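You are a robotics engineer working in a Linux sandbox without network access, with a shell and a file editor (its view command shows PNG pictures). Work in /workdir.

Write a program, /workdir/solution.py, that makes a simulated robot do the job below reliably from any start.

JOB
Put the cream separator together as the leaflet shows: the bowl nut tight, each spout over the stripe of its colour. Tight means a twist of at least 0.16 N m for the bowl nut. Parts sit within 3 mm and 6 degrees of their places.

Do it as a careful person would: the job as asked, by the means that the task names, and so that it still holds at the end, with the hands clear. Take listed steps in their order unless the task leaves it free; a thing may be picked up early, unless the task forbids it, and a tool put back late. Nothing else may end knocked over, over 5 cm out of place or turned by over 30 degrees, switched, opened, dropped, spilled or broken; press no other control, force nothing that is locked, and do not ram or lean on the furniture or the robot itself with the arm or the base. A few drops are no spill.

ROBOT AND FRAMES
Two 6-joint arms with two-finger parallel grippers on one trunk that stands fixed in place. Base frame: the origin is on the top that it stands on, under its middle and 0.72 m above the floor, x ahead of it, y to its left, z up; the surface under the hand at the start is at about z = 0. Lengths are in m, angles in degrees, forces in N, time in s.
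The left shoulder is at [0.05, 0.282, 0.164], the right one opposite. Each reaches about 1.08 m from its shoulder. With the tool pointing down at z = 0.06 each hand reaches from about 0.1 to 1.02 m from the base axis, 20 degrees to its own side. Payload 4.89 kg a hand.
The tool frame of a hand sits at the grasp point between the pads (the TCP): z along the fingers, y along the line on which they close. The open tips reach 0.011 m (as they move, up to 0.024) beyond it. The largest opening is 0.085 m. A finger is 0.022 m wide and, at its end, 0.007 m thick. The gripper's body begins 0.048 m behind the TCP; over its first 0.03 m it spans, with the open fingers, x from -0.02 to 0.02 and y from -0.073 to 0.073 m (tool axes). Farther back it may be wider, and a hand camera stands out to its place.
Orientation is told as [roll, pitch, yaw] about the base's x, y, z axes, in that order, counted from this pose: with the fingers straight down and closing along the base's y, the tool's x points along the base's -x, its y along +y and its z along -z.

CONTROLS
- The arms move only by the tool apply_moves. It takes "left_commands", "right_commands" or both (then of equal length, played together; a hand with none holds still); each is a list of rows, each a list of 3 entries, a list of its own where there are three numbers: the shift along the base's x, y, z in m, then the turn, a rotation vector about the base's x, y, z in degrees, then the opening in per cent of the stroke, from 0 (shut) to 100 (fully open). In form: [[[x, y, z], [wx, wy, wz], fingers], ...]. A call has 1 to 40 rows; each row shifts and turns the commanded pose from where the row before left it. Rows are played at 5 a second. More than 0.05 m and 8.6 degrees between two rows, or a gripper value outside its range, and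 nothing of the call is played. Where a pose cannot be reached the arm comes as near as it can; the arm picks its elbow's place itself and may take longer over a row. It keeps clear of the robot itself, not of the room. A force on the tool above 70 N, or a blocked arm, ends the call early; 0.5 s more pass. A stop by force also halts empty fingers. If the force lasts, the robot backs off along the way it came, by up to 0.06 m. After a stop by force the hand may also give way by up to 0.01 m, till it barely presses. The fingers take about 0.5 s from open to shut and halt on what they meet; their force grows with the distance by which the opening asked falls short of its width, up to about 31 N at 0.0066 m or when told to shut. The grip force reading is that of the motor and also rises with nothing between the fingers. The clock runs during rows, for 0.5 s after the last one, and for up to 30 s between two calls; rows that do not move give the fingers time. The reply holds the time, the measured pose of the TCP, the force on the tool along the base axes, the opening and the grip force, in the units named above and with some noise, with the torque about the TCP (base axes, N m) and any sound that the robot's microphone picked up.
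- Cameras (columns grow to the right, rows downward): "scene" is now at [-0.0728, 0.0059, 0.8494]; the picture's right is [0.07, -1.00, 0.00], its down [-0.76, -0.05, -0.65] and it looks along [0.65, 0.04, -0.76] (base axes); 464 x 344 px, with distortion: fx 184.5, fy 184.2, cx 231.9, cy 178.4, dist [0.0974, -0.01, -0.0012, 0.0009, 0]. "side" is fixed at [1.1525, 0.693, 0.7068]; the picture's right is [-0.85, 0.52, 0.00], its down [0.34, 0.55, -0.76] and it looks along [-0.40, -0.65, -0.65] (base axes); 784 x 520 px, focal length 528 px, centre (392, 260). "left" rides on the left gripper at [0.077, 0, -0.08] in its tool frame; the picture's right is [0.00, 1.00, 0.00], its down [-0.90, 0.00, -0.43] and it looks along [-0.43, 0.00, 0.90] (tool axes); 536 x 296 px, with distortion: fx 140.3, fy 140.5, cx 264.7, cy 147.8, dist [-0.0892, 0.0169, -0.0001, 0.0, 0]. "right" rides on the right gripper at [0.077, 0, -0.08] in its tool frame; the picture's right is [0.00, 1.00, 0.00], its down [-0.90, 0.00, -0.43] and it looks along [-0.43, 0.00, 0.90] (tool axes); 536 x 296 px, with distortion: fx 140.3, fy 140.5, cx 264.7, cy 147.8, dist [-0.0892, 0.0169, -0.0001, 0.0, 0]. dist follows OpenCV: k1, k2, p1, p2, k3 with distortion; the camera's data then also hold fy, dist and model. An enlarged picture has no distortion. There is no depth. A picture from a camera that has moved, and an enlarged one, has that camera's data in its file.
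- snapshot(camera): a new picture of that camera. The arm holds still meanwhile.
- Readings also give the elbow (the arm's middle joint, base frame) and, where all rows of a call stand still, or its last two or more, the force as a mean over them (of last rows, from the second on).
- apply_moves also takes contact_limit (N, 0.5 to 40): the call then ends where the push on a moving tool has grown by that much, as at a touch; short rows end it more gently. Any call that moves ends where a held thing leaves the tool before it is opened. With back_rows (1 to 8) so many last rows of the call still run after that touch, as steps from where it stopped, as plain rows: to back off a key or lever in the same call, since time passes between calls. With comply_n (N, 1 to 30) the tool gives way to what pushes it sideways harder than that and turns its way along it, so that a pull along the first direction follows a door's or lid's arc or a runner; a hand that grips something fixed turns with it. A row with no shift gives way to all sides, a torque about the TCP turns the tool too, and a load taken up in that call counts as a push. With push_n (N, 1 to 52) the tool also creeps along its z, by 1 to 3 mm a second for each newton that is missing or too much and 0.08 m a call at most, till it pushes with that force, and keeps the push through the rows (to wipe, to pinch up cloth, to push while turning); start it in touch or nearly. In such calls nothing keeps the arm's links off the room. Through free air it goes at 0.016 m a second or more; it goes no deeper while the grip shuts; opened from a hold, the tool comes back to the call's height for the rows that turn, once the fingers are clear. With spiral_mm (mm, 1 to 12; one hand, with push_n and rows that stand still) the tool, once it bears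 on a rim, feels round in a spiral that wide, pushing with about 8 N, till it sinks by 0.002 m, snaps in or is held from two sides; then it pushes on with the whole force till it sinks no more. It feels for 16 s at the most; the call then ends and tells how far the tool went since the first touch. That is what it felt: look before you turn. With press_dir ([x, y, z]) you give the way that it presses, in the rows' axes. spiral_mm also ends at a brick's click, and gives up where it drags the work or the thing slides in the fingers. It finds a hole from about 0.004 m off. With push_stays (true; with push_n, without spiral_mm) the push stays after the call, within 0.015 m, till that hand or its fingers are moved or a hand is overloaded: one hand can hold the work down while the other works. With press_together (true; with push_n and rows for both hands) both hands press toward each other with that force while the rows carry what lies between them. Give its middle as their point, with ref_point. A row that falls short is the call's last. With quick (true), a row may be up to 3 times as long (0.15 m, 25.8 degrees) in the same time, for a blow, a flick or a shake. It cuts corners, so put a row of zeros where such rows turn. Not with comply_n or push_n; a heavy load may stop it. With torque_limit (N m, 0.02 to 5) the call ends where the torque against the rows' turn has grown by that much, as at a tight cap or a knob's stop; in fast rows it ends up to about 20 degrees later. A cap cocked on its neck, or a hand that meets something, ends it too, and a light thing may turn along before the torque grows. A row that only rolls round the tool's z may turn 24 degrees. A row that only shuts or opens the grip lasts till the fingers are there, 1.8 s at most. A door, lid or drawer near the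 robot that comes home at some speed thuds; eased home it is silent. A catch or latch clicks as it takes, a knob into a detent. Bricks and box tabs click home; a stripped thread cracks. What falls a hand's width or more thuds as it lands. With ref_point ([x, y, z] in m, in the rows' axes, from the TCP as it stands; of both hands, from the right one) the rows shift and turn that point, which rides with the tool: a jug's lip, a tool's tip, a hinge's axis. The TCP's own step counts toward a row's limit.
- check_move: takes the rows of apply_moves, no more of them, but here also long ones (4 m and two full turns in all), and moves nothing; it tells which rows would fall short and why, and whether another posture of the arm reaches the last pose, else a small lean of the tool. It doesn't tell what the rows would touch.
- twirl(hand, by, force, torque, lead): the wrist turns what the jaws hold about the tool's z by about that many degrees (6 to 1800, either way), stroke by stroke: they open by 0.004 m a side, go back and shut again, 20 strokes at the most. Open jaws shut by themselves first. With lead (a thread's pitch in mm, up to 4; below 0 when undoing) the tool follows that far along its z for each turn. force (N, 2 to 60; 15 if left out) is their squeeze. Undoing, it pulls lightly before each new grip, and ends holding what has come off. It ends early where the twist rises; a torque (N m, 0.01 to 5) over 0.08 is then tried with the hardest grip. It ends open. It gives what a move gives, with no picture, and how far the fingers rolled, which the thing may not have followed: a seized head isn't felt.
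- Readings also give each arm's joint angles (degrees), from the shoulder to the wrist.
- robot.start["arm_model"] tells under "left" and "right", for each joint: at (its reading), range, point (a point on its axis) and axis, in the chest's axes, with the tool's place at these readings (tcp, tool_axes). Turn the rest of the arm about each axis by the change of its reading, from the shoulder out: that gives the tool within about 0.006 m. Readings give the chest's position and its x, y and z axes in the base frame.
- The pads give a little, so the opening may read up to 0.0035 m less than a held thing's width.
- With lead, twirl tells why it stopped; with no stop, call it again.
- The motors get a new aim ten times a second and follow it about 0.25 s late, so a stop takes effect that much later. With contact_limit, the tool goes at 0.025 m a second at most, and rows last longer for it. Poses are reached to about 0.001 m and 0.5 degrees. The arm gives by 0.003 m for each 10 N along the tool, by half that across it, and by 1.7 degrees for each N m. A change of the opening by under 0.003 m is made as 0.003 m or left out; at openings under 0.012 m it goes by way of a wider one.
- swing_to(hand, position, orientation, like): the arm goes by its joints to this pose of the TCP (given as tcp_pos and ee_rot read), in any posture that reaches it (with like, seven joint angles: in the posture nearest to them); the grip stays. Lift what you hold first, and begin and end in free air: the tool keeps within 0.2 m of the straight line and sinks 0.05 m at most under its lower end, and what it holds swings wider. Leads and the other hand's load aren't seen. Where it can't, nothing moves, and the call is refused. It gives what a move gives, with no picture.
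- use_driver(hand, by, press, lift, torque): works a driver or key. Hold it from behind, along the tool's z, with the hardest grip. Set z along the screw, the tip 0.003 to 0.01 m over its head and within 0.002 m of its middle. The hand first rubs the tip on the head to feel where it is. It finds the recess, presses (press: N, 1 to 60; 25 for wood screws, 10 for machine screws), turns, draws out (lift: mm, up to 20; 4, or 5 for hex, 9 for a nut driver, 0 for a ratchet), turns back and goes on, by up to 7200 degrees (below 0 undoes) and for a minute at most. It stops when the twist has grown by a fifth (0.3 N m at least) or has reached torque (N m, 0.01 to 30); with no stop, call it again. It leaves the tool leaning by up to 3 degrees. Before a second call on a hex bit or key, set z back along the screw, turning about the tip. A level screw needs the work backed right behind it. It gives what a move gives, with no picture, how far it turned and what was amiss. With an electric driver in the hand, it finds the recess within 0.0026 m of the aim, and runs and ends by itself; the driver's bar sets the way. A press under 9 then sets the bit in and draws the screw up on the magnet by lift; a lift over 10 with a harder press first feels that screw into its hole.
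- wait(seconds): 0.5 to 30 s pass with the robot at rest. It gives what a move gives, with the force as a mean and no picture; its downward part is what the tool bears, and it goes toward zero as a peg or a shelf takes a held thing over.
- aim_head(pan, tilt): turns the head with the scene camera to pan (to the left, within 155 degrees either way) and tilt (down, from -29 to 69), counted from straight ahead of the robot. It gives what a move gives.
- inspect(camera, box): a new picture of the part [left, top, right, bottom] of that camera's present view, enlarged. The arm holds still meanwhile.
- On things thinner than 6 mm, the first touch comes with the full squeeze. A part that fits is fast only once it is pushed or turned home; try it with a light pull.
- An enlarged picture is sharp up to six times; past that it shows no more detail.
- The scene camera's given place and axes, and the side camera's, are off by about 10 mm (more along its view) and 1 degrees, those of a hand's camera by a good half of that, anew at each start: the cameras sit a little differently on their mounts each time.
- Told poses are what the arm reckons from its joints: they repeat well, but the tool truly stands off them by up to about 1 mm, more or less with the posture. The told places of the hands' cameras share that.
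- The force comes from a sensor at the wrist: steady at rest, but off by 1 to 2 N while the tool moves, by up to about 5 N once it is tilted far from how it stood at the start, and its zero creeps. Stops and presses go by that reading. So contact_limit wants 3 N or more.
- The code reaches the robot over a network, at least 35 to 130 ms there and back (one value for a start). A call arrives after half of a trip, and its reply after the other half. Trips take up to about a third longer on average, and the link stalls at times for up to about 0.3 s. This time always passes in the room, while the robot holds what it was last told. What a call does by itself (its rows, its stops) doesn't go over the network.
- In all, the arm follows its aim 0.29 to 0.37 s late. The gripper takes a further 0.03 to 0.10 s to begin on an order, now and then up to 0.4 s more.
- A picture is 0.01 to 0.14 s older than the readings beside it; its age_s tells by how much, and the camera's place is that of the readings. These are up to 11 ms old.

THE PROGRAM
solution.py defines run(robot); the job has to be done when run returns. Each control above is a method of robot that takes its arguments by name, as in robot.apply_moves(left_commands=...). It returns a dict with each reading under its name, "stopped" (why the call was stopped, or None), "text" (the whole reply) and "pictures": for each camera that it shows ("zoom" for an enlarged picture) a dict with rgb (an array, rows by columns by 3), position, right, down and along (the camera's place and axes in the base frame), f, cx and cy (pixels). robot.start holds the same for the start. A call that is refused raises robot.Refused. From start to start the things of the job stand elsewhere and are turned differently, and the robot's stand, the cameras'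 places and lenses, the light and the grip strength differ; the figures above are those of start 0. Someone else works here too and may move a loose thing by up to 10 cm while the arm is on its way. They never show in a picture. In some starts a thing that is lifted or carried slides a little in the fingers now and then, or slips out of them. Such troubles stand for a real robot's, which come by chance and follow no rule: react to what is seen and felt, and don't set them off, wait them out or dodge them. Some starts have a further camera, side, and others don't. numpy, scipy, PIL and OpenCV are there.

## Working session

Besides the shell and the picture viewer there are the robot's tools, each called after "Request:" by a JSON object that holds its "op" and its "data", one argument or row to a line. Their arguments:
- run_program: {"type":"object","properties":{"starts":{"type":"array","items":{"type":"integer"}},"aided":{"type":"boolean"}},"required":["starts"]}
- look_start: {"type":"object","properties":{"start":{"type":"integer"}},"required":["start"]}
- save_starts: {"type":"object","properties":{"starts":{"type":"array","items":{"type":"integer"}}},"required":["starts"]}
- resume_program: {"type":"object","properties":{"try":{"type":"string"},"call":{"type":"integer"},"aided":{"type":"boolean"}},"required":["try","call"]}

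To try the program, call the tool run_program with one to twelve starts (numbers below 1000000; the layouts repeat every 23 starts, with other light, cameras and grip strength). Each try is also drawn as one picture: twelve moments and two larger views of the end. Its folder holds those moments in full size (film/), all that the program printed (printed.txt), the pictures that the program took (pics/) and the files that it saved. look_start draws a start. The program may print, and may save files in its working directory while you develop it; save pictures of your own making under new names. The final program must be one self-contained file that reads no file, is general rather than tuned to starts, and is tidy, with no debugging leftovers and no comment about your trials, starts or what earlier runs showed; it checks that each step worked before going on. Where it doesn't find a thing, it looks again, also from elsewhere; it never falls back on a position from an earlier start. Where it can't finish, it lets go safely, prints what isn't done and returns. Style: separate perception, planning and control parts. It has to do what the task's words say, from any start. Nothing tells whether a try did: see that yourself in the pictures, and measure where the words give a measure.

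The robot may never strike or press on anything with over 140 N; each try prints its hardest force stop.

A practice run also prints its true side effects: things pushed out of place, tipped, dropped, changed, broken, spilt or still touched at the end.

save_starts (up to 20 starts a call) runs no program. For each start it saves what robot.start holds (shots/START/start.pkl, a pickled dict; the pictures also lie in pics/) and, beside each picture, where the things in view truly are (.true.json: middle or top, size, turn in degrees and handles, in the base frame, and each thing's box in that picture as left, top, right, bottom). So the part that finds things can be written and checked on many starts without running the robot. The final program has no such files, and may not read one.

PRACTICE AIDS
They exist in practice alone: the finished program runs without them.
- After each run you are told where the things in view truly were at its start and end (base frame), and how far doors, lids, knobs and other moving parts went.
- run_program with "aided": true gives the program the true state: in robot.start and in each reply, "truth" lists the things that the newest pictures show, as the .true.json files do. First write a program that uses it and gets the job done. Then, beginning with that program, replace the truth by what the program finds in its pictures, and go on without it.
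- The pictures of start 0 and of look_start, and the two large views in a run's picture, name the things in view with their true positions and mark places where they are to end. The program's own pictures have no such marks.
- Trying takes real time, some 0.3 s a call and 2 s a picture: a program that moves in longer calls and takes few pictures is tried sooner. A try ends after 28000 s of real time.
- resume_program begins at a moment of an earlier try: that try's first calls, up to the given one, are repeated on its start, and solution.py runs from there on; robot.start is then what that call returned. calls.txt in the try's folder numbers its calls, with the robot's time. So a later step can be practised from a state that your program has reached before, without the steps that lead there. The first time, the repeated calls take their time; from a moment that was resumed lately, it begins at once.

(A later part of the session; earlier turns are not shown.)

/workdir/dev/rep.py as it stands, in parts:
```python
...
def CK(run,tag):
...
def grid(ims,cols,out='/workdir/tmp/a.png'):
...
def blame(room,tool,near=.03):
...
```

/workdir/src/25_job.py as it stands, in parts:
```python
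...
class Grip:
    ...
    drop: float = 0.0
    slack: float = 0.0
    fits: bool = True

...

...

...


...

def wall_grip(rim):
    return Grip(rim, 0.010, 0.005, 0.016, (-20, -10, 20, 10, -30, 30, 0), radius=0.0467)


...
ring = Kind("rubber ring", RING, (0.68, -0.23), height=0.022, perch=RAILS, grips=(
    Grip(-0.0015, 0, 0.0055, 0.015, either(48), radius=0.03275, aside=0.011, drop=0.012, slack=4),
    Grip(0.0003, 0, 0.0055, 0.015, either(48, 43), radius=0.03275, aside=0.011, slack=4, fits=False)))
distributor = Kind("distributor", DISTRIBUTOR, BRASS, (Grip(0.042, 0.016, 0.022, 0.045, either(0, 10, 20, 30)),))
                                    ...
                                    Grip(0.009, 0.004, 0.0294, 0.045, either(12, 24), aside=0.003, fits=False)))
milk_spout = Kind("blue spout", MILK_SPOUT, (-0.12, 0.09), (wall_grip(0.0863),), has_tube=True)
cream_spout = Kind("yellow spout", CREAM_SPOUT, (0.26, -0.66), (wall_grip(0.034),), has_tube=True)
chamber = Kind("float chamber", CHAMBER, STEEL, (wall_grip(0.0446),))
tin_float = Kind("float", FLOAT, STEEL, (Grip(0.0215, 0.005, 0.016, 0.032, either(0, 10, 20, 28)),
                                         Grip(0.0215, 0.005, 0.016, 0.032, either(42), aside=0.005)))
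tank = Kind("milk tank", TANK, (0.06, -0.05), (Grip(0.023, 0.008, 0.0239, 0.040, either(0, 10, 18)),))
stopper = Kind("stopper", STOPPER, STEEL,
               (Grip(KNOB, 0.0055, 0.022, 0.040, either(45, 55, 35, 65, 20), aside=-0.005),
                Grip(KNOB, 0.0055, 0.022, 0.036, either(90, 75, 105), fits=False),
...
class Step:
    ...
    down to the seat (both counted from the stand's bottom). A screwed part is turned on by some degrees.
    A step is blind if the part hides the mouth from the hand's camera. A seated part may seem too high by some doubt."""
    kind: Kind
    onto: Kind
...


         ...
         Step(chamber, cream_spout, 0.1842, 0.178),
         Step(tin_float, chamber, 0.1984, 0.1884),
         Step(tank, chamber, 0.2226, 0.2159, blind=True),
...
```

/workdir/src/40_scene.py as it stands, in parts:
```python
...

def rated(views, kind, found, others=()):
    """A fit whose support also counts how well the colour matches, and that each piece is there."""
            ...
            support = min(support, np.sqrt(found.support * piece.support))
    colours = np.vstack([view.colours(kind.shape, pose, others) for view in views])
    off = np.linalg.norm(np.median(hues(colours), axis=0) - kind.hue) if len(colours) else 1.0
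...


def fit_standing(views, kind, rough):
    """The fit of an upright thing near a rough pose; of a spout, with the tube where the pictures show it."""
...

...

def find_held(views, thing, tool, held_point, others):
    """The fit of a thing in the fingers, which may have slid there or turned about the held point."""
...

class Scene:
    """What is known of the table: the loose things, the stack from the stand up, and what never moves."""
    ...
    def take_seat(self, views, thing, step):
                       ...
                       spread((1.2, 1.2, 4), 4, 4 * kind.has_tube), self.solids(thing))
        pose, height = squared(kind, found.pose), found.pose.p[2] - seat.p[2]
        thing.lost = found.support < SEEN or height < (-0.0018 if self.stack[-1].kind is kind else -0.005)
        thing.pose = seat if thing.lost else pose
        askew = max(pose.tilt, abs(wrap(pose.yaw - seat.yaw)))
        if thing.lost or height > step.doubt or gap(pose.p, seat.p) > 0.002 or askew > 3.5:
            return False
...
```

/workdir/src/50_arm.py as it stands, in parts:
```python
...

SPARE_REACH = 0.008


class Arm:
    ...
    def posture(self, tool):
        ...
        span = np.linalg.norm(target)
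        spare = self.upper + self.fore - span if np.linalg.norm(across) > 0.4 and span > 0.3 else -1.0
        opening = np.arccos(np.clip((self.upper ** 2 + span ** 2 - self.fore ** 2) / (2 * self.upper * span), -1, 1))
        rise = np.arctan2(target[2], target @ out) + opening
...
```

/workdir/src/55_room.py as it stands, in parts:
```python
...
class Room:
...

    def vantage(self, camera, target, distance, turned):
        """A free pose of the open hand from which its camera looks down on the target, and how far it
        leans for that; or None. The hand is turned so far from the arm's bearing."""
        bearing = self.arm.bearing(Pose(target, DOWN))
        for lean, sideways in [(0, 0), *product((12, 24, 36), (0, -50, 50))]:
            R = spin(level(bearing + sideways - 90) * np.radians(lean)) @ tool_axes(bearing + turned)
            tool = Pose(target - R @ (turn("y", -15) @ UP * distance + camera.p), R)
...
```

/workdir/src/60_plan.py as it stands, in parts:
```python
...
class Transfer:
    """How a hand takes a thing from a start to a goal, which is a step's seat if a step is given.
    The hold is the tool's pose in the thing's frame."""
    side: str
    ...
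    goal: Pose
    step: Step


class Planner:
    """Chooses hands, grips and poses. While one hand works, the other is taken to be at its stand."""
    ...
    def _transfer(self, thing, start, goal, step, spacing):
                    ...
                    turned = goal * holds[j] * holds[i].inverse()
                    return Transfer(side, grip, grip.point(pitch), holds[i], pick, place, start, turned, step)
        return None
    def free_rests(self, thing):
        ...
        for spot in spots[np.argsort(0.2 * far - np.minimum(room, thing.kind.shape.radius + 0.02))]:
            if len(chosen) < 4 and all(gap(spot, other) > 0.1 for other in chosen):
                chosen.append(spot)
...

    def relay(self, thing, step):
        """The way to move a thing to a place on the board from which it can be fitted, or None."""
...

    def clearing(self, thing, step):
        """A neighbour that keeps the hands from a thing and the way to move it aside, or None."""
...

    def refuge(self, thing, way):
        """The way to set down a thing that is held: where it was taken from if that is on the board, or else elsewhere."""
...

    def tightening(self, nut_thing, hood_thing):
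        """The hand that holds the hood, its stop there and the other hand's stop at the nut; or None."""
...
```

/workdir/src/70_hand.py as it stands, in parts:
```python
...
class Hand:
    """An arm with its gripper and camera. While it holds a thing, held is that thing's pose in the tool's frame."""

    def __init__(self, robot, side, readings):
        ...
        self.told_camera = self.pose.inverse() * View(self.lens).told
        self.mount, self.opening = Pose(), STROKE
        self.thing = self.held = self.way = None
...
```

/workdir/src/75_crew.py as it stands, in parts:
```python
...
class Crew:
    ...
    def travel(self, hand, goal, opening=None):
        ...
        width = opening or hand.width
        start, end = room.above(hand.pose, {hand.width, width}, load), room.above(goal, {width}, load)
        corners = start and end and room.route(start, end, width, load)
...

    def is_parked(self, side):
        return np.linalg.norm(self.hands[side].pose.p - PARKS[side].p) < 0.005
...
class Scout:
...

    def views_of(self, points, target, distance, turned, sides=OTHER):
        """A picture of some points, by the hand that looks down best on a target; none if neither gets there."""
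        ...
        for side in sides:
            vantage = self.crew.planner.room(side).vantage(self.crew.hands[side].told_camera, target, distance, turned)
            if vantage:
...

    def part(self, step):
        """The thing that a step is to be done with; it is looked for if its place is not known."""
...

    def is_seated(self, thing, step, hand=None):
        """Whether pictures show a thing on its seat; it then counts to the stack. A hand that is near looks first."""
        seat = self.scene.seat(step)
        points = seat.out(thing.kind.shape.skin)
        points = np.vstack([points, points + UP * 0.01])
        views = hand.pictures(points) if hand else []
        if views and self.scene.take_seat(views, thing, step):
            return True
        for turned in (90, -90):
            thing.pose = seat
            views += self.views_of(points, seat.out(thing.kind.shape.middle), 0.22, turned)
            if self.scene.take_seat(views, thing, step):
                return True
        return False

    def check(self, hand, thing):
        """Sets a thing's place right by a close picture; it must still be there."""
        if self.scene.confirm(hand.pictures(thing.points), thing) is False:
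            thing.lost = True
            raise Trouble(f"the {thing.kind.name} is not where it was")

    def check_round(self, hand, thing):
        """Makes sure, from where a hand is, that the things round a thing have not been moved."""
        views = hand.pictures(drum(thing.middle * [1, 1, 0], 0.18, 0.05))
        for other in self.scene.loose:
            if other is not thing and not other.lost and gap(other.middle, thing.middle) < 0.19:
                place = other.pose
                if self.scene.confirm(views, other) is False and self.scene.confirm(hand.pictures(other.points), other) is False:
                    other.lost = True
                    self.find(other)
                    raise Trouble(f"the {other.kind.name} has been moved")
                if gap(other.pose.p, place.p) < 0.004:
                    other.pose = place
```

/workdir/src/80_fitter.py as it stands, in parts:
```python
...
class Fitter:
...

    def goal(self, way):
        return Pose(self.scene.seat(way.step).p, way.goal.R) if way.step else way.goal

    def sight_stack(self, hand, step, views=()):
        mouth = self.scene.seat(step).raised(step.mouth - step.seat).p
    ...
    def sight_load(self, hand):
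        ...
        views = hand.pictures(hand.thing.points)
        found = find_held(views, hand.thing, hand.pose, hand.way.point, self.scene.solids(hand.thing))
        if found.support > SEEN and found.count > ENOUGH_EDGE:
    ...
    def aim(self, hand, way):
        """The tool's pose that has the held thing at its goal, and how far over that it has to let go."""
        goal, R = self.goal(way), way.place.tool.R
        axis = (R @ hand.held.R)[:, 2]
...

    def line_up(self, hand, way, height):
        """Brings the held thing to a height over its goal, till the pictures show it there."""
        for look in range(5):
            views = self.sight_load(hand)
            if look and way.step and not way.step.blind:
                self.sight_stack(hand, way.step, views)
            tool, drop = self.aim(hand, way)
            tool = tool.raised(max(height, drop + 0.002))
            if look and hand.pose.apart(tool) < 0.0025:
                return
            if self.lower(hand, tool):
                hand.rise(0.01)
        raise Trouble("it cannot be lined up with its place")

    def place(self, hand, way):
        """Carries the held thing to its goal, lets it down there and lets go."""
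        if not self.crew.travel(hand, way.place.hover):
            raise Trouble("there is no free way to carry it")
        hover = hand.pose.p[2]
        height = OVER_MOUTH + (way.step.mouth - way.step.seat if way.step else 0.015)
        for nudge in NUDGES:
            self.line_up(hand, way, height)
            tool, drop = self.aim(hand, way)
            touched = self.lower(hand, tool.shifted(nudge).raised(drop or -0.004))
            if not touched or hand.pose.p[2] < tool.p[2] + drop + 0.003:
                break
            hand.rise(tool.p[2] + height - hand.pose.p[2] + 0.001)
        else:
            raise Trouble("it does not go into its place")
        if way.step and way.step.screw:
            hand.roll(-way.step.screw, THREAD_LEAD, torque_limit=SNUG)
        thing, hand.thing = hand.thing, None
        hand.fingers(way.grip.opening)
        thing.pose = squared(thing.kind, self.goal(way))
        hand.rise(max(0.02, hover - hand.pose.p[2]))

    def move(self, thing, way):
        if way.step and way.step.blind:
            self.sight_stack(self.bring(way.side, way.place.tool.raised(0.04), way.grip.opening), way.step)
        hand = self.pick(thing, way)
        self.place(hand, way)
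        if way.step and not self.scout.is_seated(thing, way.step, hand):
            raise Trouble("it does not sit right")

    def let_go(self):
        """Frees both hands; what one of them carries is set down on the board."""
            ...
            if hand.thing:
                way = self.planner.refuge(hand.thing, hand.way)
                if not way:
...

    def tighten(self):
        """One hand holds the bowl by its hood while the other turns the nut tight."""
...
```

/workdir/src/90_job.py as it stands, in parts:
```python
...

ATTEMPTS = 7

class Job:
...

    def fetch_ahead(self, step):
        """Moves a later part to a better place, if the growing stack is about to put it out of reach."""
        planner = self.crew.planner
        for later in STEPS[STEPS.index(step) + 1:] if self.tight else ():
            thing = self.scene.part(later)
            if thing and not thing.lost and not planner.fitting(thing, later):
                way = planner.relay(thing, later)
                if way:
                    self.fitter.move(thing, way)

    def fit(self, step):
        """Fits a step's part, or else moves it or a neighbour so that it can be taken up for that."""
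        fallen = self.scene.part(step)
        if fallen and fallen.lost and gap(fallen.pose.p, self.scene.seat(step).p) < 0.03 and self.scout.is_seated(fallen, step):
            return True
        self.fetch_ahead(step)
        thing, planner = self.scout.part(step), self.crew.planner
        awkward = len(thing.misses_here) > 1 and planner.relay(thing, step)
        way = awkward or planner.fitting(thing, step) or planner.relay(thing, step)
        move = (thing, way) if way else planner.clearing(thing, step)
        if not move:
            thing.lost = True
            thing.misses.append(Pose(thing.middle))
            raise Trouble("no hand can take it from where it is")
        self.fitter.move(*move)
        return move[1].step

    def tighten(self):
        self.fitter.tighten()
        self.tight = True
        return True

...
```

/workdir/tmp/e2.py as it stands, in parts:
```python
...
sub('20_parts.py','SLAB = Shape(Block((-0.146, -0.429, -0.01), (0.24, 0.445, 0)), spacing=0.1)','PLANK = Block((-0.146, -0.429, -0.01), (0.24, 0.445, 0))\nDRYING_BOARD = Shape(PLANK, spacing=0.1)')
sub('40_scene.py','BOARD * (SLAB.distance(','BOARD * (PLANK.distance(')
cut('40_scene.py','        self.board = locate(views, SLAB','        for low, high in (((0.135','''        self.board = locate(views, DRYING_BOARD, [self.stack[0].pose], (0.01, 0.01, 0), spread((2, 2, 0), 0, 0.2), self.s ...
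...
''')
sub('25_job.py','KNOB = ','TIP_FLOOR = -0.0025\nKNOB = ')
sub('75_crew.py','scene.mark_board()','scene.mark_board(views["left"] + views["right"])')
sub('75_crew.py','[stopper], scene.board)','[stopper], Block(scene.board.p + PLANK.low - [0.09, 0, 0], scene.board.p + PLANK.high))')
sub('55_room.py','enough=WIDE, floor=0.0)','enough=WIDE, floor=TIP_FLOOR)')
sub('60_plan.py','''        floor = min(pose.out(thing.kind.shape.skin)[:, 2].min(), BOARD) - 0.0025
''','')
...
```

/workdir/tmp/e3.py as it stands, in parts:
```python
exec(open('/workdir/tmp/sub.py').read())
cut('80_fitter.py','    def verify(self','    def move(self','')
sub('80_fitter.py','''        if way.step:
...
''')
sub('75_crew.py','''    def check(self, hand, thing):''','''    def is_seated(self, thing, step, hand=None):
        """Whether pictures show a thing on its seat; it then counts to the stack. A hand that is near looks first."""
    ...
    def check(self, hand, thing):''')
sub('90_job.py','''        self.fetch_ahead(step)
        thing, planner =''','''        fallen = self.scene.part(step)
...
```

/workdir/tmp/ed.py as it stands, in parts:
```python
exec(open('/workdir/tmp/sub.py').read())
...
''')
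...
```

View /workdir/tmp/a.png

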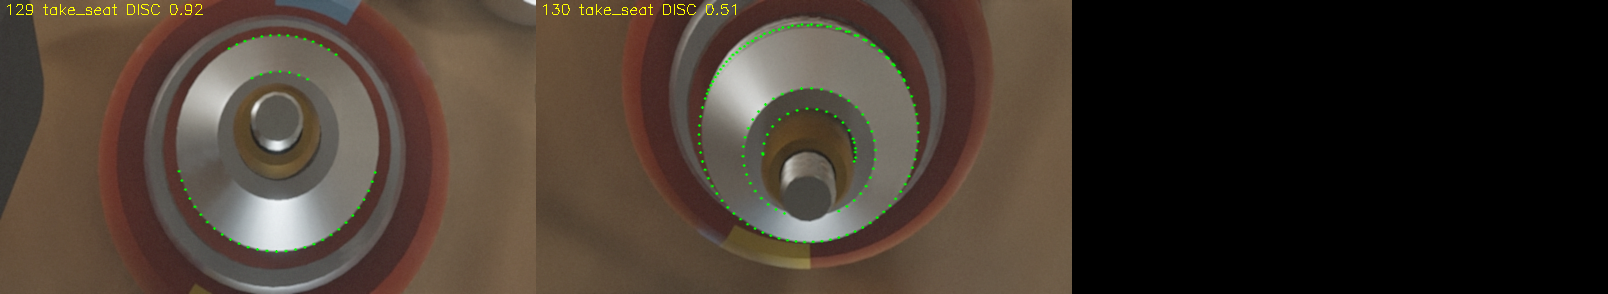

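View /workdir/runs/023_start35/film.png

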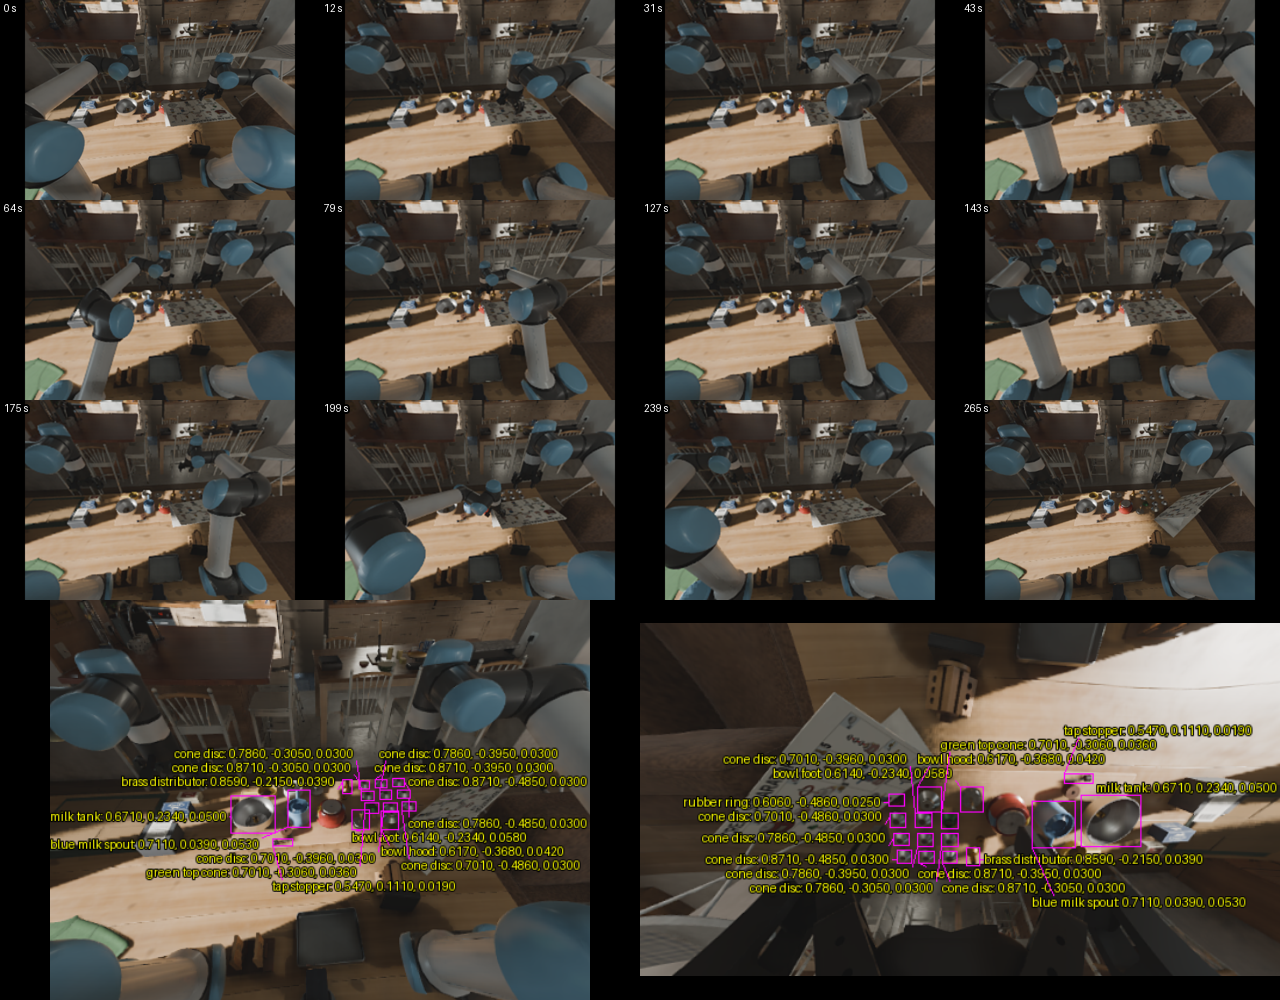

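```bash
cd /workdir; tail -22 runs/023_start35/dev.txt | cut -c1-260; ls runs/023_start35/v | sort -n | head -3; python3 - <<'EOF'
exec(open('/workdir/tmp/u1.py').read())
ims=[]
for n in range(3,12):
    pic,tool,w=pickle.load(open(f'/workdir/runs/023_start35/v/{n}.pkl','rb')); ims.append(lab(np.asarray(pic['rgb'])[...,:3].astype(np.uint8),str(n),.75))
s=cv2.imread('/workdir/runs/023_start35/pics/000_side.png'); 
grid([ims[k] for k in (1,2,3,4,6)]+[s],3)
EOF
```

```text
 117  226.4     r 8 (638.8,-120.0,340.1) [-0.3  5.1 -0.1] w85.1 F[-1.5, -0.2, 0.1] Mz0.0 
 120  228.5     r 6 (840.4,-120.3,299.9) [ 0.1 19.6 -0.1] w85.1 F[-1.5, 0.9, 0.5] Mz-0.03 
 122  231.5     r 11 (450.6,-289.9,430.4) [0.1 0.5 0.1] w85.1 F[0.1, -0.1, 0.9] Mz-0.01 
 123  234.0     l 9 (640.2,59.3,340.1) [0.2 4.8 0. ] w85.1 F[-0.1, -0.2, -0.7] Mz-0.02 
 126  236.2     l 6 (840.5,60.6,300.0) [-0.2 19.7  0.2] w85.1 F[0.9, -0.5, 0.6] Mz-0.02 
 128  238.9     l 9 (638.9,329.9,340.2) [-0.1  5.3 -0.2] w85.1 F[0.5, -0.9, 1.0] Mz0.0 
 131  241.0     l 6 (841.2,330.2,300.2) [ 0.  19.9  0.1] w85.1 F[0.5, -0.4, 0.2] Mz-0.04 
 132  241.0 search L10 bowl foot True (464.5,-501.1,2.5) tilt 0 | true(149.5,267.1,7.5) tilt 0 [3.8s]
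 132  241.0 fitting bowl foot NONE [1.1s]
 132  241.0 relay bowl foot NONE [4.8s]
 132  241.0 clearing NONE [0.0s]
 132  241.0 !!!! no hand can take it from where it is
 133  257.5     l 27 (346.3,-446.5,175.3) [-56.4  23.3  27.2] w85.7 F[0.1, 3.6, 7.2] Mz0.11  left hand out of reach, approached as far as the arm can: row 26 (row 26: the arm would meet the robot's body; short by 0.036 m and 2.0 degrees)
 133  257.5 !!!! the left arm stopped short: out of reach
 134  258.4     l 2 (346.5,-448.3,175.2) [-56.5  23.4  27.1] w85.7 F[-0.7, 3.8, 6.2] Mz0.06  left hand out of reach, approached as far as the arm can: row 1 (row 1: the arm would meet the robot's body; short by 0.034 m and 2.0 degrees)
 134  258.4 !!!! the left arm stopped short: out of reach
 135  259.4     l 2 (345.7,-449.0,175.2) [-56.5  23.4  27.3] w85.7 F[-0.1, 4.0, 8.2] Mz0.08  left hand out of reach, approached as far as the arm can: row 1 (row 1: the arm would meet the robot's body; short by 0.033 m and 2.0 degrees)
 135  259.4 !!!! the left arm stopped short: out of reach
 136  260.3     l 2 (345.7,-451.0,175.3) [-56.7  23.3  27.3] w85.7 F[-0.7, 3.5, 7.3] Mz0.14  left hand out of reach, approached as far as the arm can: row 1 (row 1: the arm would meet the robot's body; short by 0.032 m and 2.0 degrees)
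 136  260.3 !!!! the left arm stopped short: out of reach
 136  260.3 !!!! fitting the bowl foot failed again and again
 137  265.1     l 20 (450.8,319.9,426.4) [-0.2  0.1 -0.7] w85.1 F[0.7, -0.6, -0.4] Mz-0.01 
3.pkl
4.pkl
5.pkl
```

View /workdir/tmp/a.png

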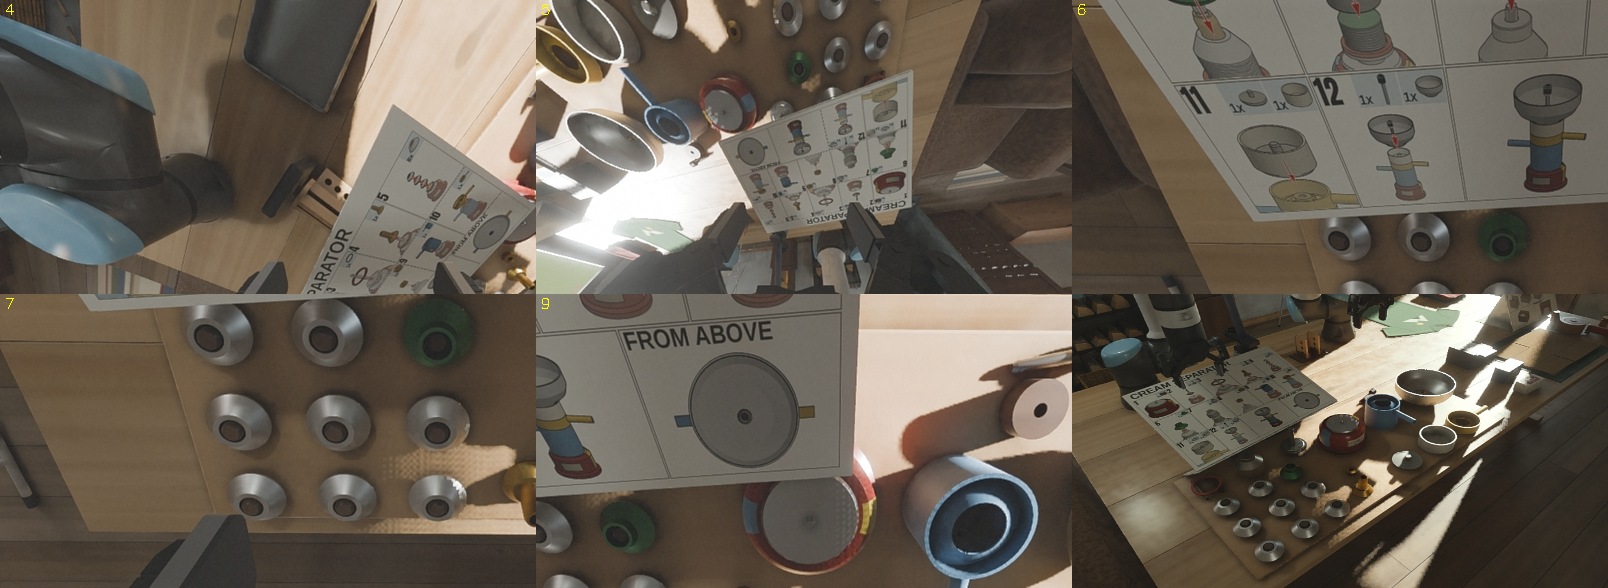

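View /workdir/runs/023_start35/pics/000_side.png

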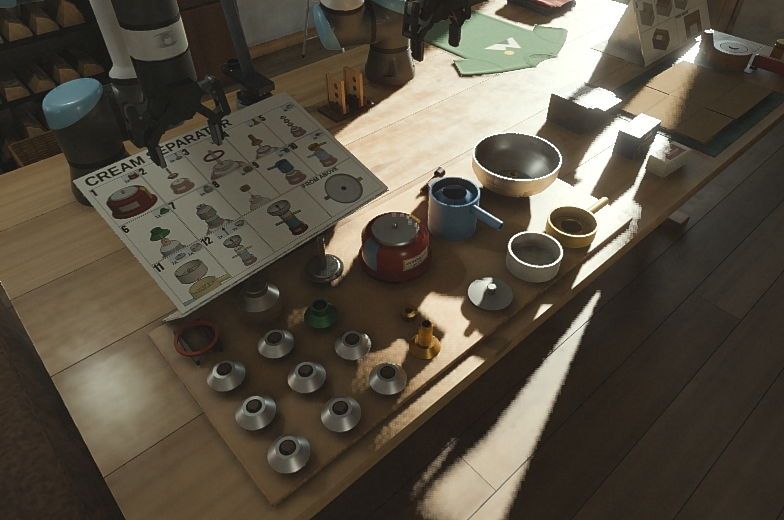

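```bash
cd /workdir; cat > tmp/u7.py <<'EOF'
exec(open('/workdir/tmp/u1.py').read())
sc,pl,ck=CK('023_start57',14); th=[t for t in sc.loose if t.kind is stopper][0]
room=pl.room('left',th)
for z in (.061,.1,.15,.2,.3):
  for p in (-2.1,4.8):
    tool=Pose((.6322,-.2602,z),tool_axes(-89.9,p)); print(z,p,round(room.arm_room(tool,.02),4),round(room.clearance(tool,.0216),4),blame(room,tool))
print()
for kind in (*ON_BOARD,stopper):
    for gi,g in enumerate(kind.grips):
        o=[]
        for p in g.pitches:
            if p<0 and -p in g.pitches and kind is not stopper: continue
            hold=g.tool(0,p); P=hold.into(Shape(*kind.body.pieces,spacing=.001).skin)
            d=[min(b.distance(P).min() for b in finger_blocks(w)) for w in (g.width+.008,(g.width+g.opening)/2+.004 if g.opening>g.width+.016 else g.opening,g.opening)]
            o.append(f'{p}:'+'/'.join(f'{x*1000:.1f}' for x in d))
        print(kind.name,gi,*o)
EOF
python3 tmp/u7.py
```

```text
0.061 -2.1 0.02 0.014 ('bearing -41.7 elev 22.1 spare 0.019', [])
0.061 4.8 0.02 0.014 ('bearing -40.2 elev 27.7 spare 0.043', [])
0.1 -2.1 0.02 0.014 ('bearing -41.7 elev 22.0 spare 0.011', [])
0.1 4.8 0.02 0.014 ('bearing -40.2 elev 28.8 spare 0.035', [])
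0.15 -2.1 -1.0 -1.0 ('bearing -41.7 elev 16.3 spare -0.001', [])
0.15 4.8 0.02 0.014 ('bearing -40.2 elev 29.1 spare 0.022', [])
0.2 -2.1 -1.0 -1.0 ('bearing -41.7 elev 19.6 spare -0.017', [])
0.2 4.8 -1.0 -1.0 ('bearing -40.2 elev 26.8 spare 0.007', [])
0.3 -2.1 -1.0 -1.0 ('bearing -41.7 elev 25.8 spare -0.056', [])
0.3 4.8 -1.0 -1.0 ('bearing -40.2 elev 26.0 spare -0.032', [])

bowl foot 0 0:4.0/9.0/14.0 10:4.0/9.0/14.0 20:4.0/9.0/14.0 30:4.0/9.0/14.0
rubber ring 0 48:3.1/3.8/3.8
rubber ring 1 48:3.5/4.3/4.3 43:3.6/4.3/4.3
distributor 0 0:4.0/7.8/11.5 10:4.0/7.8/11.5 20:4.0/7.8/11.5 30:4.0/7.8/11.3
cone disc 0 0:4.0/6.0/6.0 10:4.0/6.0/6.0 20:4.0/6.0/6.0 30:4.0/6.0/6.0
cone disc 1 42:4.0/6.0/6.0 50:4.0/6.0/6.0
cone disc 2 0:4.0/5.1/5.1
green top cone 0 0:3.7/7.0/7.0 10:3.3/6.8/6.8 18:2.8/6.2/6.2
green top cone 1 0:4.0/6.0/6.0 10:4.0/6.0/6.0 20:4.0/6.0/6.0 30:4.0/6.0/6.0
green top cone 2 42:4.0/6.0/6.0 50:4.0/6.0/6.0
green top cone 3 0:4.0/5.1/5.1
bowl hood 0 0:3.9/5.9/8.0 10:3.9/5.9/8.0 20:3.9/5.9/8.0
bowl hood 1 20:3.8/7.2/7.2 30:3.8/7.1/7.1
bowl nut 0 0:4.0/7.8/7.8
bowl nut 1 12:4.0/7.8/7.8 24:4.0/7.8/7.8
blue spout 0 20:0.8/-0.2/-0.2 10:1.8/0.7/0.7 30:0.1/-0.7/-0.7 0:2.2/1.1/1.1
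yellow spout 0 20:2.4/3.8/3.8 10:2.8/4.2/4.2 30:2.2/3.6/3.6 0:3.2/4.7/4.7
float chamber 0 20:2.3/3.7/3.7 10:2.7/4.1/4.1 30:2.1/3.5/3.5 0:3.1/4.6/4.6
float 0 0:3.4/3.9/3.9 10:2.0/2.3/2.3 20:0.3/0.7/0.7 28:-0.7/-0.3/-0.3
float 1 42:0.8/1.2/1.2
milk tank 0 0:4.2/5.2/5.7 10:3.0/3.4/3.9 18:1.8/2.2/2.6
stopper 0 45:4.0/6.5/9.0 -45:4.0/6.5/9.0 55:4.0/6.5/9.0 -55:4.0/6.5/9.0 35:4.0/6.5/9.0 -35:4.0/6.5/9.0 65:4.0/6.5/9.0 -65:4.0/6.5/9.0 20:4.0/6.5/9.0 -20:4.0/6.5/9.0
stopper 1 90:4.0/7.0/7.0 -90:4.0/7.0/7.0 75:4.0/7.0/7.0 -75:4.0/7.0/7.0 105:4.0/7.0/7.0 -105:4.0/7.0/7.0
stopper 2 90:4.0/7.0/7.0 -90:4.0/7.0/7.0 70:4.0/6.5/6.5 -70:4.0/6.5/6.5 110:4.0/7.0/7.0 -110:4.0/7.0/7.0
```

```bash
cd /workdir; cp -r src tmp/src_bak2; cat > tmp/e4.py <<'EOF'
exec(open('/workdir/tmp/sub.py').read())
# grips
sub('25_job.py','0.0055, 0.015, either(48), radius','0.0055, 0.015, (-48,), radius')
sub('25_job.py','0.0055, 0.015, either(48, 43), radius','0.0055, 0.015, (-48, -43), radius')
sub('25_job.py','slack: float = 0.0','slack: float = 1.0')
sub('25_job.py','''def wall_grip(rim):
    return Grip(rim, 0.010,''','''def wall_grip(rim, depth=0.010):
    return Grip(rim, depth,''')
sub('25_job.py','(wall_grip(0.0863),)','(wall_grip(0.0863, 0.0085),)')
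cut('25_job.py','tin_float = Kind(','tank = Kind','''tin_float = Kind("float", FLOAT, STEEL, (Grip(0.022, 0.004, 0.016, 0.032, either(0, 10, 20, 28), aside=0.003),
                                         Grip(0.0225, 0.004, 0.016, 0.032, either(42), aside=0.006)))
''')
sub('25_job.py','either(45, 55, 35, 65, 20), aside=-0.005)','either(45, 55, 35, 65, 20), aside=-0.005, slack=2.5)')
sub('25_job.py','''A seated part may seem too high by some doubt."""''','''A seated part may seem
    too high or off centre by some doubt."""''')
sub('25_job.py','Step(tin_float, chamber, 0.1984, 0.1884)','Step(tin_float, chamber, 0.1984, 0.1877, doubt=0.002)')
# scene
cut('40_scene.py','def find_held','class Scene','''def find_held(views, thing, tool, width, held_point, others):
    """The fit of a thing in the fingers, which may have slid there or turned about the held point.
    It has no support unless it lies against both pads."""
    frame, fits = Pose(tool.out(held_point), tool.R), []
    for span, swings in ((0.005, (-4, 0, 4)), (0.016, range(-30, 31, 6))):
        poses = [frame * Pose(R=turn("y", swing)) * frame.inverse() * thing.pose for swing in swings]
        found = locate(views, thing.kind.shape, poses, (span,) * 3, spread((3, 1.5, 3), (2.5, 5), 3), others, frame)
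        skin = tool.into(found.pose.out(thing.kind.body.skin))
        found.support *= all(abs(pad.distance(skin).min()) < 0.003 for pad in finger_blocks(width)[:2])
        fits.append(found)
        if found.support > 2 * SEEN:
            break
    return max(fits, key=lambda found: found.support)


''')
sub('40_scene.py','''        pose, height = squared(kind, found.pose), found.pose.p[2] - seat.p[2]
        thing.lost = found.support < SEEN or''','''        pose, height = squared(kind, found.pose), found.pose.p[2] - seat.p[2]
        support = found.support * hue_match(views, kind, pose, self.solids(thing))
        thing.lost = support < SEEN or''')
sub('40_scene.py','if thing.lost or height > step.doubt or gap(pose.p, seat.p) > 0.002 or askew > 3.5:','if thing.lost or height > step.doubt or gap(pose.p, seat.p) > min(step.doubt, 0.003) or askew > 3.5:')
sub('40_scene.py','''def rated(views''','''def hue_match(views, kind, pose, others):
    """How well the pictures show the colour of a kind of thing at a pose, from 0 to 1."""
    colours = np.vstack([np.zeros((0, 3)), *(view.colours(kind.shape, pose, others) for view in views)])
    off = np.linalg.norm(np.median(hues(colours), axis=0) - kind.hue) if len(colours) else 1.0
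    return np.exp(-0.5 * (max(0.0, off - 0.12) / 0.14) ** 2)


def rated(views''')
cut('40_scene.py','    colours = np.vstack([view.colours(kind.shape, pose, others) for view in views])','def fit_standing','''    return Fit(squared(kind, pose), support * hue_match(views, kind, pose, others), found.count)


''')
# arm
sub('50_arm.py','SPARE_REACH = 0.008','SPARE_REACH = 0.008\nACROSS = 55')
sub('50_arm.py','''        spare = self.upper + self.fore - span if np.linalg.norm(across) > 0.4 and span > 0.3 else -1.0
''','''        natural = np.linalg.norm(across) > 0.4 and span > 0.3 and -bearing * np.sign(self.root[1]) < ACROSS
        spare = self.upper + self.fore - span if natural else -1.0
''')
sub('55_room.py','''    def vantage(self, camera, target, distance, turned):''','''    def vantage(self, camera, target, distance, turned, pitch):''')
sub('55_room.py','The hand is turned so far from the arm\'s bearing."""','The hand is turned so far from the arm\'s bearing, and pitched to look aslant."""')
sub('55_room.py','tool_axes(bearing + turned)','tool_axes(bearing + turned, pitch)')
# plan
sub('60_plan.py','''    The hold is the tool's pose in the thing's frame."""''','''    The hold is the tool's pose in the thing's frame. The risk grows as the pick leaves less room and reach."""''')
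sub('60_plan.py','''    step: Step

''','''    step: Step
    risk: float

''')
sub('60_plan.py','pick, place, start, turned, step)','pick, place, start, turned, step,\n                                    pick.cost + self.arms[side].strain(pick.tool))')
sub('60_plan.py','PARKS = ','EASY, CHANCY = 0.7, 1.5\nPARKS = ')
sub('60_plan.py','len(chosen) < 4 and all(gap(spot, other) > 0.1 for other in chosen)','len(chosen) < 7 and all(gap(spot, other) > 0.08 for other in chosen)')
cut('60_plan.py','    def relay(self','    def clearing','''    def relay(self, thing, step, risk=np.inf):
        """The way to move a thing to a place from which it can be fitted with less than some risk, or None."""
        best = None
        for rest in self.free_rests(thing):
            then = self.fitting(thing, step, start=rest)
            first = then and then.risk < risk and self.transfer(thing, thing.pose, rest)
            if first:
                best, risk = first, then.risk
            if risk < EASY:
                break
        return best

''')
cut('60_plan.py','    def refuge(self','    def tightening','''    def refuge(self, thing, way, hover):
        """The way to set down a thing that is held at a hover: where it was taken from if that is on the board,
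        or else elsewhere."""
        origin = [way.start] * bool(way.start.p[2] < 0.04 and self.scene.ground(way.start.out(thing.kind.body.skin)).all())
        room, load = self.room(way.side, thing), load_points(thing.kind.shape, way.hold.inverse())
        for rest, turned in product([*origin, *self.free_rests(thing)], (0, 45, -45, 90, -90, 135, -135, 180)):
            goal = rest if thing.kind.has_tube else rest * Pose(R=turn("z", turned))
            place = self.stop(way.side, thing, way.grip, goal, way.hold, way.grip.drop)
            if place and room.route(hover, place.hover, way.grip.width, load):
                return replace(way, place=place, goal=goal, step=None)
        return None

''')
# hand, crew
sub('70_hand.py','''While it holds a thing, held is that thing's pose in the tool's frame."""''','''While it holds a thing, held is that thing's pose in the tool's frame.
    Its haven is where its last free travel ended."""''')
sub('70_hand.py','self.mount, self.opening = Pose(), STROKE','self.mount, self.opening, self.haven = Pose(), STROKE, self.pose')
cut('75_crew.py','        start, end = room.above(hand.pose','    def is_parked','''        end = room.above(goal, {width}, load)
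        for origin in (hand.pose, hand.haven) if gap(hand.pose.p, hand.haven.p) < 0.05 else (hand.pose,):
            start = room.above(origin, {hand.width, width}, load)
            corners = start and end and room.route(start, end, width, load)
            if corners:
                if hand.pose.apart(start) > 0.001:
                    hand.go(start, step=0.02)
                hand.fingers(opening or hand.opening)
                hand.go(*corners)
                hand.haven = end
                return True
        return False

''')
sub('75_crew.py','def views_of(self, points, target, distance, turned, sides=OTHER):','def views_of(self, points, target, distance, turned, sides=OTHER, pitch=0):')
sub('75_crew.py','told_camera, target, distance, turned)','told_camera, target, distance, turned, pitch)')
cut('75_crew.py','    def part(self, step)','    def check(self','''    def is_seated(self, thing, step, hand=None):
        """Whether pictures show a thing on its seat; it then counts to the stack. A hand that has just set it
        there looks first."""
        seat = self.scene.seat(step)
        points = seat.out(thing.kind.shape.skin)
        points = np.vstack([points, points + UP * 0.01])
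        views = hand.pictures(points) if hand else []
        if views and self.scene.take_seat(views, thing, step):
            return True
        for turned in (90, -90, 0):
            thing.pose, thing.lost = seat, True
            views += self.views_of(points, seat.out(thing.kind.shape.middle), 0.22, turned, pitch=25)
            if len(views) > 1 and self.scene.take_seat(views, thing, step):
                return True
        return False

    def recover(self, step):
        """Looks for the things that are lost or were never seen. Returns whether the step's part has fallen
        onto its seat; one of several alike is looked for on the table first."""
        if self.scene.lacks(step.kind):
            self.scene.add_loose(sum(self.survey(0.05).values(), []), [step.kind], TABLE)
        for thing in [thing for thing in self.scene.loose if thing.lost]:
            by_seat = thing.kind is step.kind and gap(thing.pose.p, self.scene.seat(step).p) < 0.04
            if by_seat and thing.kind.count > 1:
                self.find(thing)
            if by_seat and thing.lost and self.is_seated(thing, step):
                return True
            if thing.lost:
                self.find(thing)
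        return False

''')
# fitter
sub('80_fitter.py','hand.thing, hand.pose, hand.way.point,','hand.thing, hand.pose, hand.width, hand.way.point,')
cut('80_fitter.py','    def goal(self, way)','    def sight_stack','')
sub('80_fitter.py','''        """The tool's pose that has the held thing at its goal, and how far over that it has to let go."""
        goal, R = self.goal(way), way.place.tool.R''','''        """The tool's pose that has the held thing on its seat, and how far over that it has to let go."""
        goal, R = self.scene.seat(way.step), way.place.tool.R''')
cut('80_fitter.py','    def line_up(self','    def let_go','''    def line_up(self, hand, way, height):
        """Brings the held thing to a height over its seat, till the pictures show it there."""
        for look in range(4):
            views = self.sight_load(hand)
            if look and not way.step.blind:
                self.sight_stack(hand, way.step, views)
            tool, drop = self.aim(hand, way)
            tool = tool.raised(max(height, drop + 0.002))
            if look and hand.pose.apart(tool) < 0.0025:
                return
            if self.lower(hand, tool):
                hand.rise(0.01)

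    def carry(self, hand, way):
        if not self.crew.travel(hand, way.place.hover):
            raise Trouble("there is no free way to carry it")

    @staticmethod
    def release(hand, way, pose):
        thing, hand.thing = hand.thing, None
        hand.fingers(way.grip.opening)
        thing.pose = squared(thing.kind, pose)
        hand.rise(max(0.02, hand.haven.p[2] - hand.pose.p[2]))

    def insert(self, hand, way):
        """Carries the held thing to its seat, feels it in and lets go."""
        self.carry(hand, way)
        height = OVER_MOUTH + way.step.mouth - way.step.seat
        for nudge in NUDGES:
            self.line_up(hand, way, height)
            tool, drop = self.aim(hand, way)
            touched = self.lower(hand, tool.shifted(nudge).raised(drop or -0.004))
            if not touched or hand.pose.p[2] < tool.p[2] + drop + 0.003:
                break
            hand.rise(tool.p[2] + height - hand.pose.p[2] + 0.001)
        else:
            raise Trouble("it does not go into its place")
        if way.step.screw:
            hand.roll(-way.step.screw, THREAD_LEAD, torque_limit=SNUG)
        self.release(hand, way, self.scene.seat(way.step))

    def set_down(self, hand, way):
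        """Carries the held thing to a place of rest, sets it down by touch and looks how it lies."""
        thing, hand.held = hand.thing, way.hold.inverse()
        self.carry(hand, way)
        self.scout.check_round(hand, thing, way.goal.out(thing.kind.shape.middle))
        self.lower(hand, way.place.tool.raised(0 if way.place.drop else -0.002))
        self.release(hand, way, way.goal)
        self.scout.check(hand, thing)

    def move(self, thing, way):
        """Takes a thing the way that is planned for it, and makes sure that it gets there."""
        if way.step and way.step.blind:
            self.sight_stack(self.bring(way.side, way.place.tool.raised(0.04), way.grip.opening), way.step)
        hand = self.pick(thing, way)
        if not way.step:
            self.set_down(hand, way)
            return
        self.insert(hand, way)
        if not self.scout.is_seated(thing, way.step, hand):
            raise Trouble("it does not sit right")

''')
sub('80_fitter.py','''                way = self.planner.refuge(hand.thing, hand.way)''','''                way = self.planner.refuge(hand.thing, hand.way, hand.haven)''')
sub('80_fitter.py','''                self.place(hand, way)
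''','''                self.set_down(hand, way)
''')
sub('80_fitter.py','''        self.scout.check_round(hand, thing, way.goal.out(thing.kind.shape.middle))
''','')
# job
cut('90_job.py','    def fetch_ahead','    def tighten','''    def fetch_ahead(self, step):
        """Moves a later part to a better place, if the growing stack is about to put it out of easy reach."""
        planner = self.crew.planner
        for later in STEPS[STEPS.index(step) + 1:] if self.tight else ():
            thing = self.scene.part(later)
            if thing and not thing.lost:
                direct = planner.fitting(thing, later)
                risk = direct.risk if direct else np.inf
                way = risk > CHANCY and planner.relay(thing, later, risk - EASY)
                if way:
                    self.fitter.move(thing, way)

    def fit(self, step):
        """Fits a step's part, or else moves it or a neighbour so that it can be taken up for that."""
        if self.scout.recover(step):
            return True
        self.fetch_ahead(step)
        thing, planner = self.scene.part(step), self.crew.planner
        if not thing or thing.lost:
            raise Trouble("it is not in sight")
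        awkward = len(thing.misses_here) > 1 and planner.relay(thing, step)
        way = awkward or planner.fitting(thing, step) or planner.relay(thing, step)
        move = (thing, way) if way else planner.clearing(thing, step)
        if not move:
            thing.lost = True
            thing.misses.append(Pose(thing.middle))
            raise Trouble("no hand can take it from where it is")
        self.fitter.move(*move)
        return move[1].step

''')
sub('90_job.py','ATTEMPTS = 7','ATTEMPTS = 9')
EOF
python3 tmp/e4.py; sed -n '/def relay/,/return best/p' src/60_plan.py
```

```text
    def relay(self, thing, step, risk=np.inf):
        """The way to move a thing to a place from which it can be fitted with less than some risk, or None."""
        best = None
        for rest in self.free_rests(thing):
            then = self.fitting(thing, step, start=rest)
            first = then and then.risk < risk and self.transfer(thing, thing.pose, rest)
            if first:
                best, risk = first, then.risk
            if risk < EASY:
                break
        return best
```

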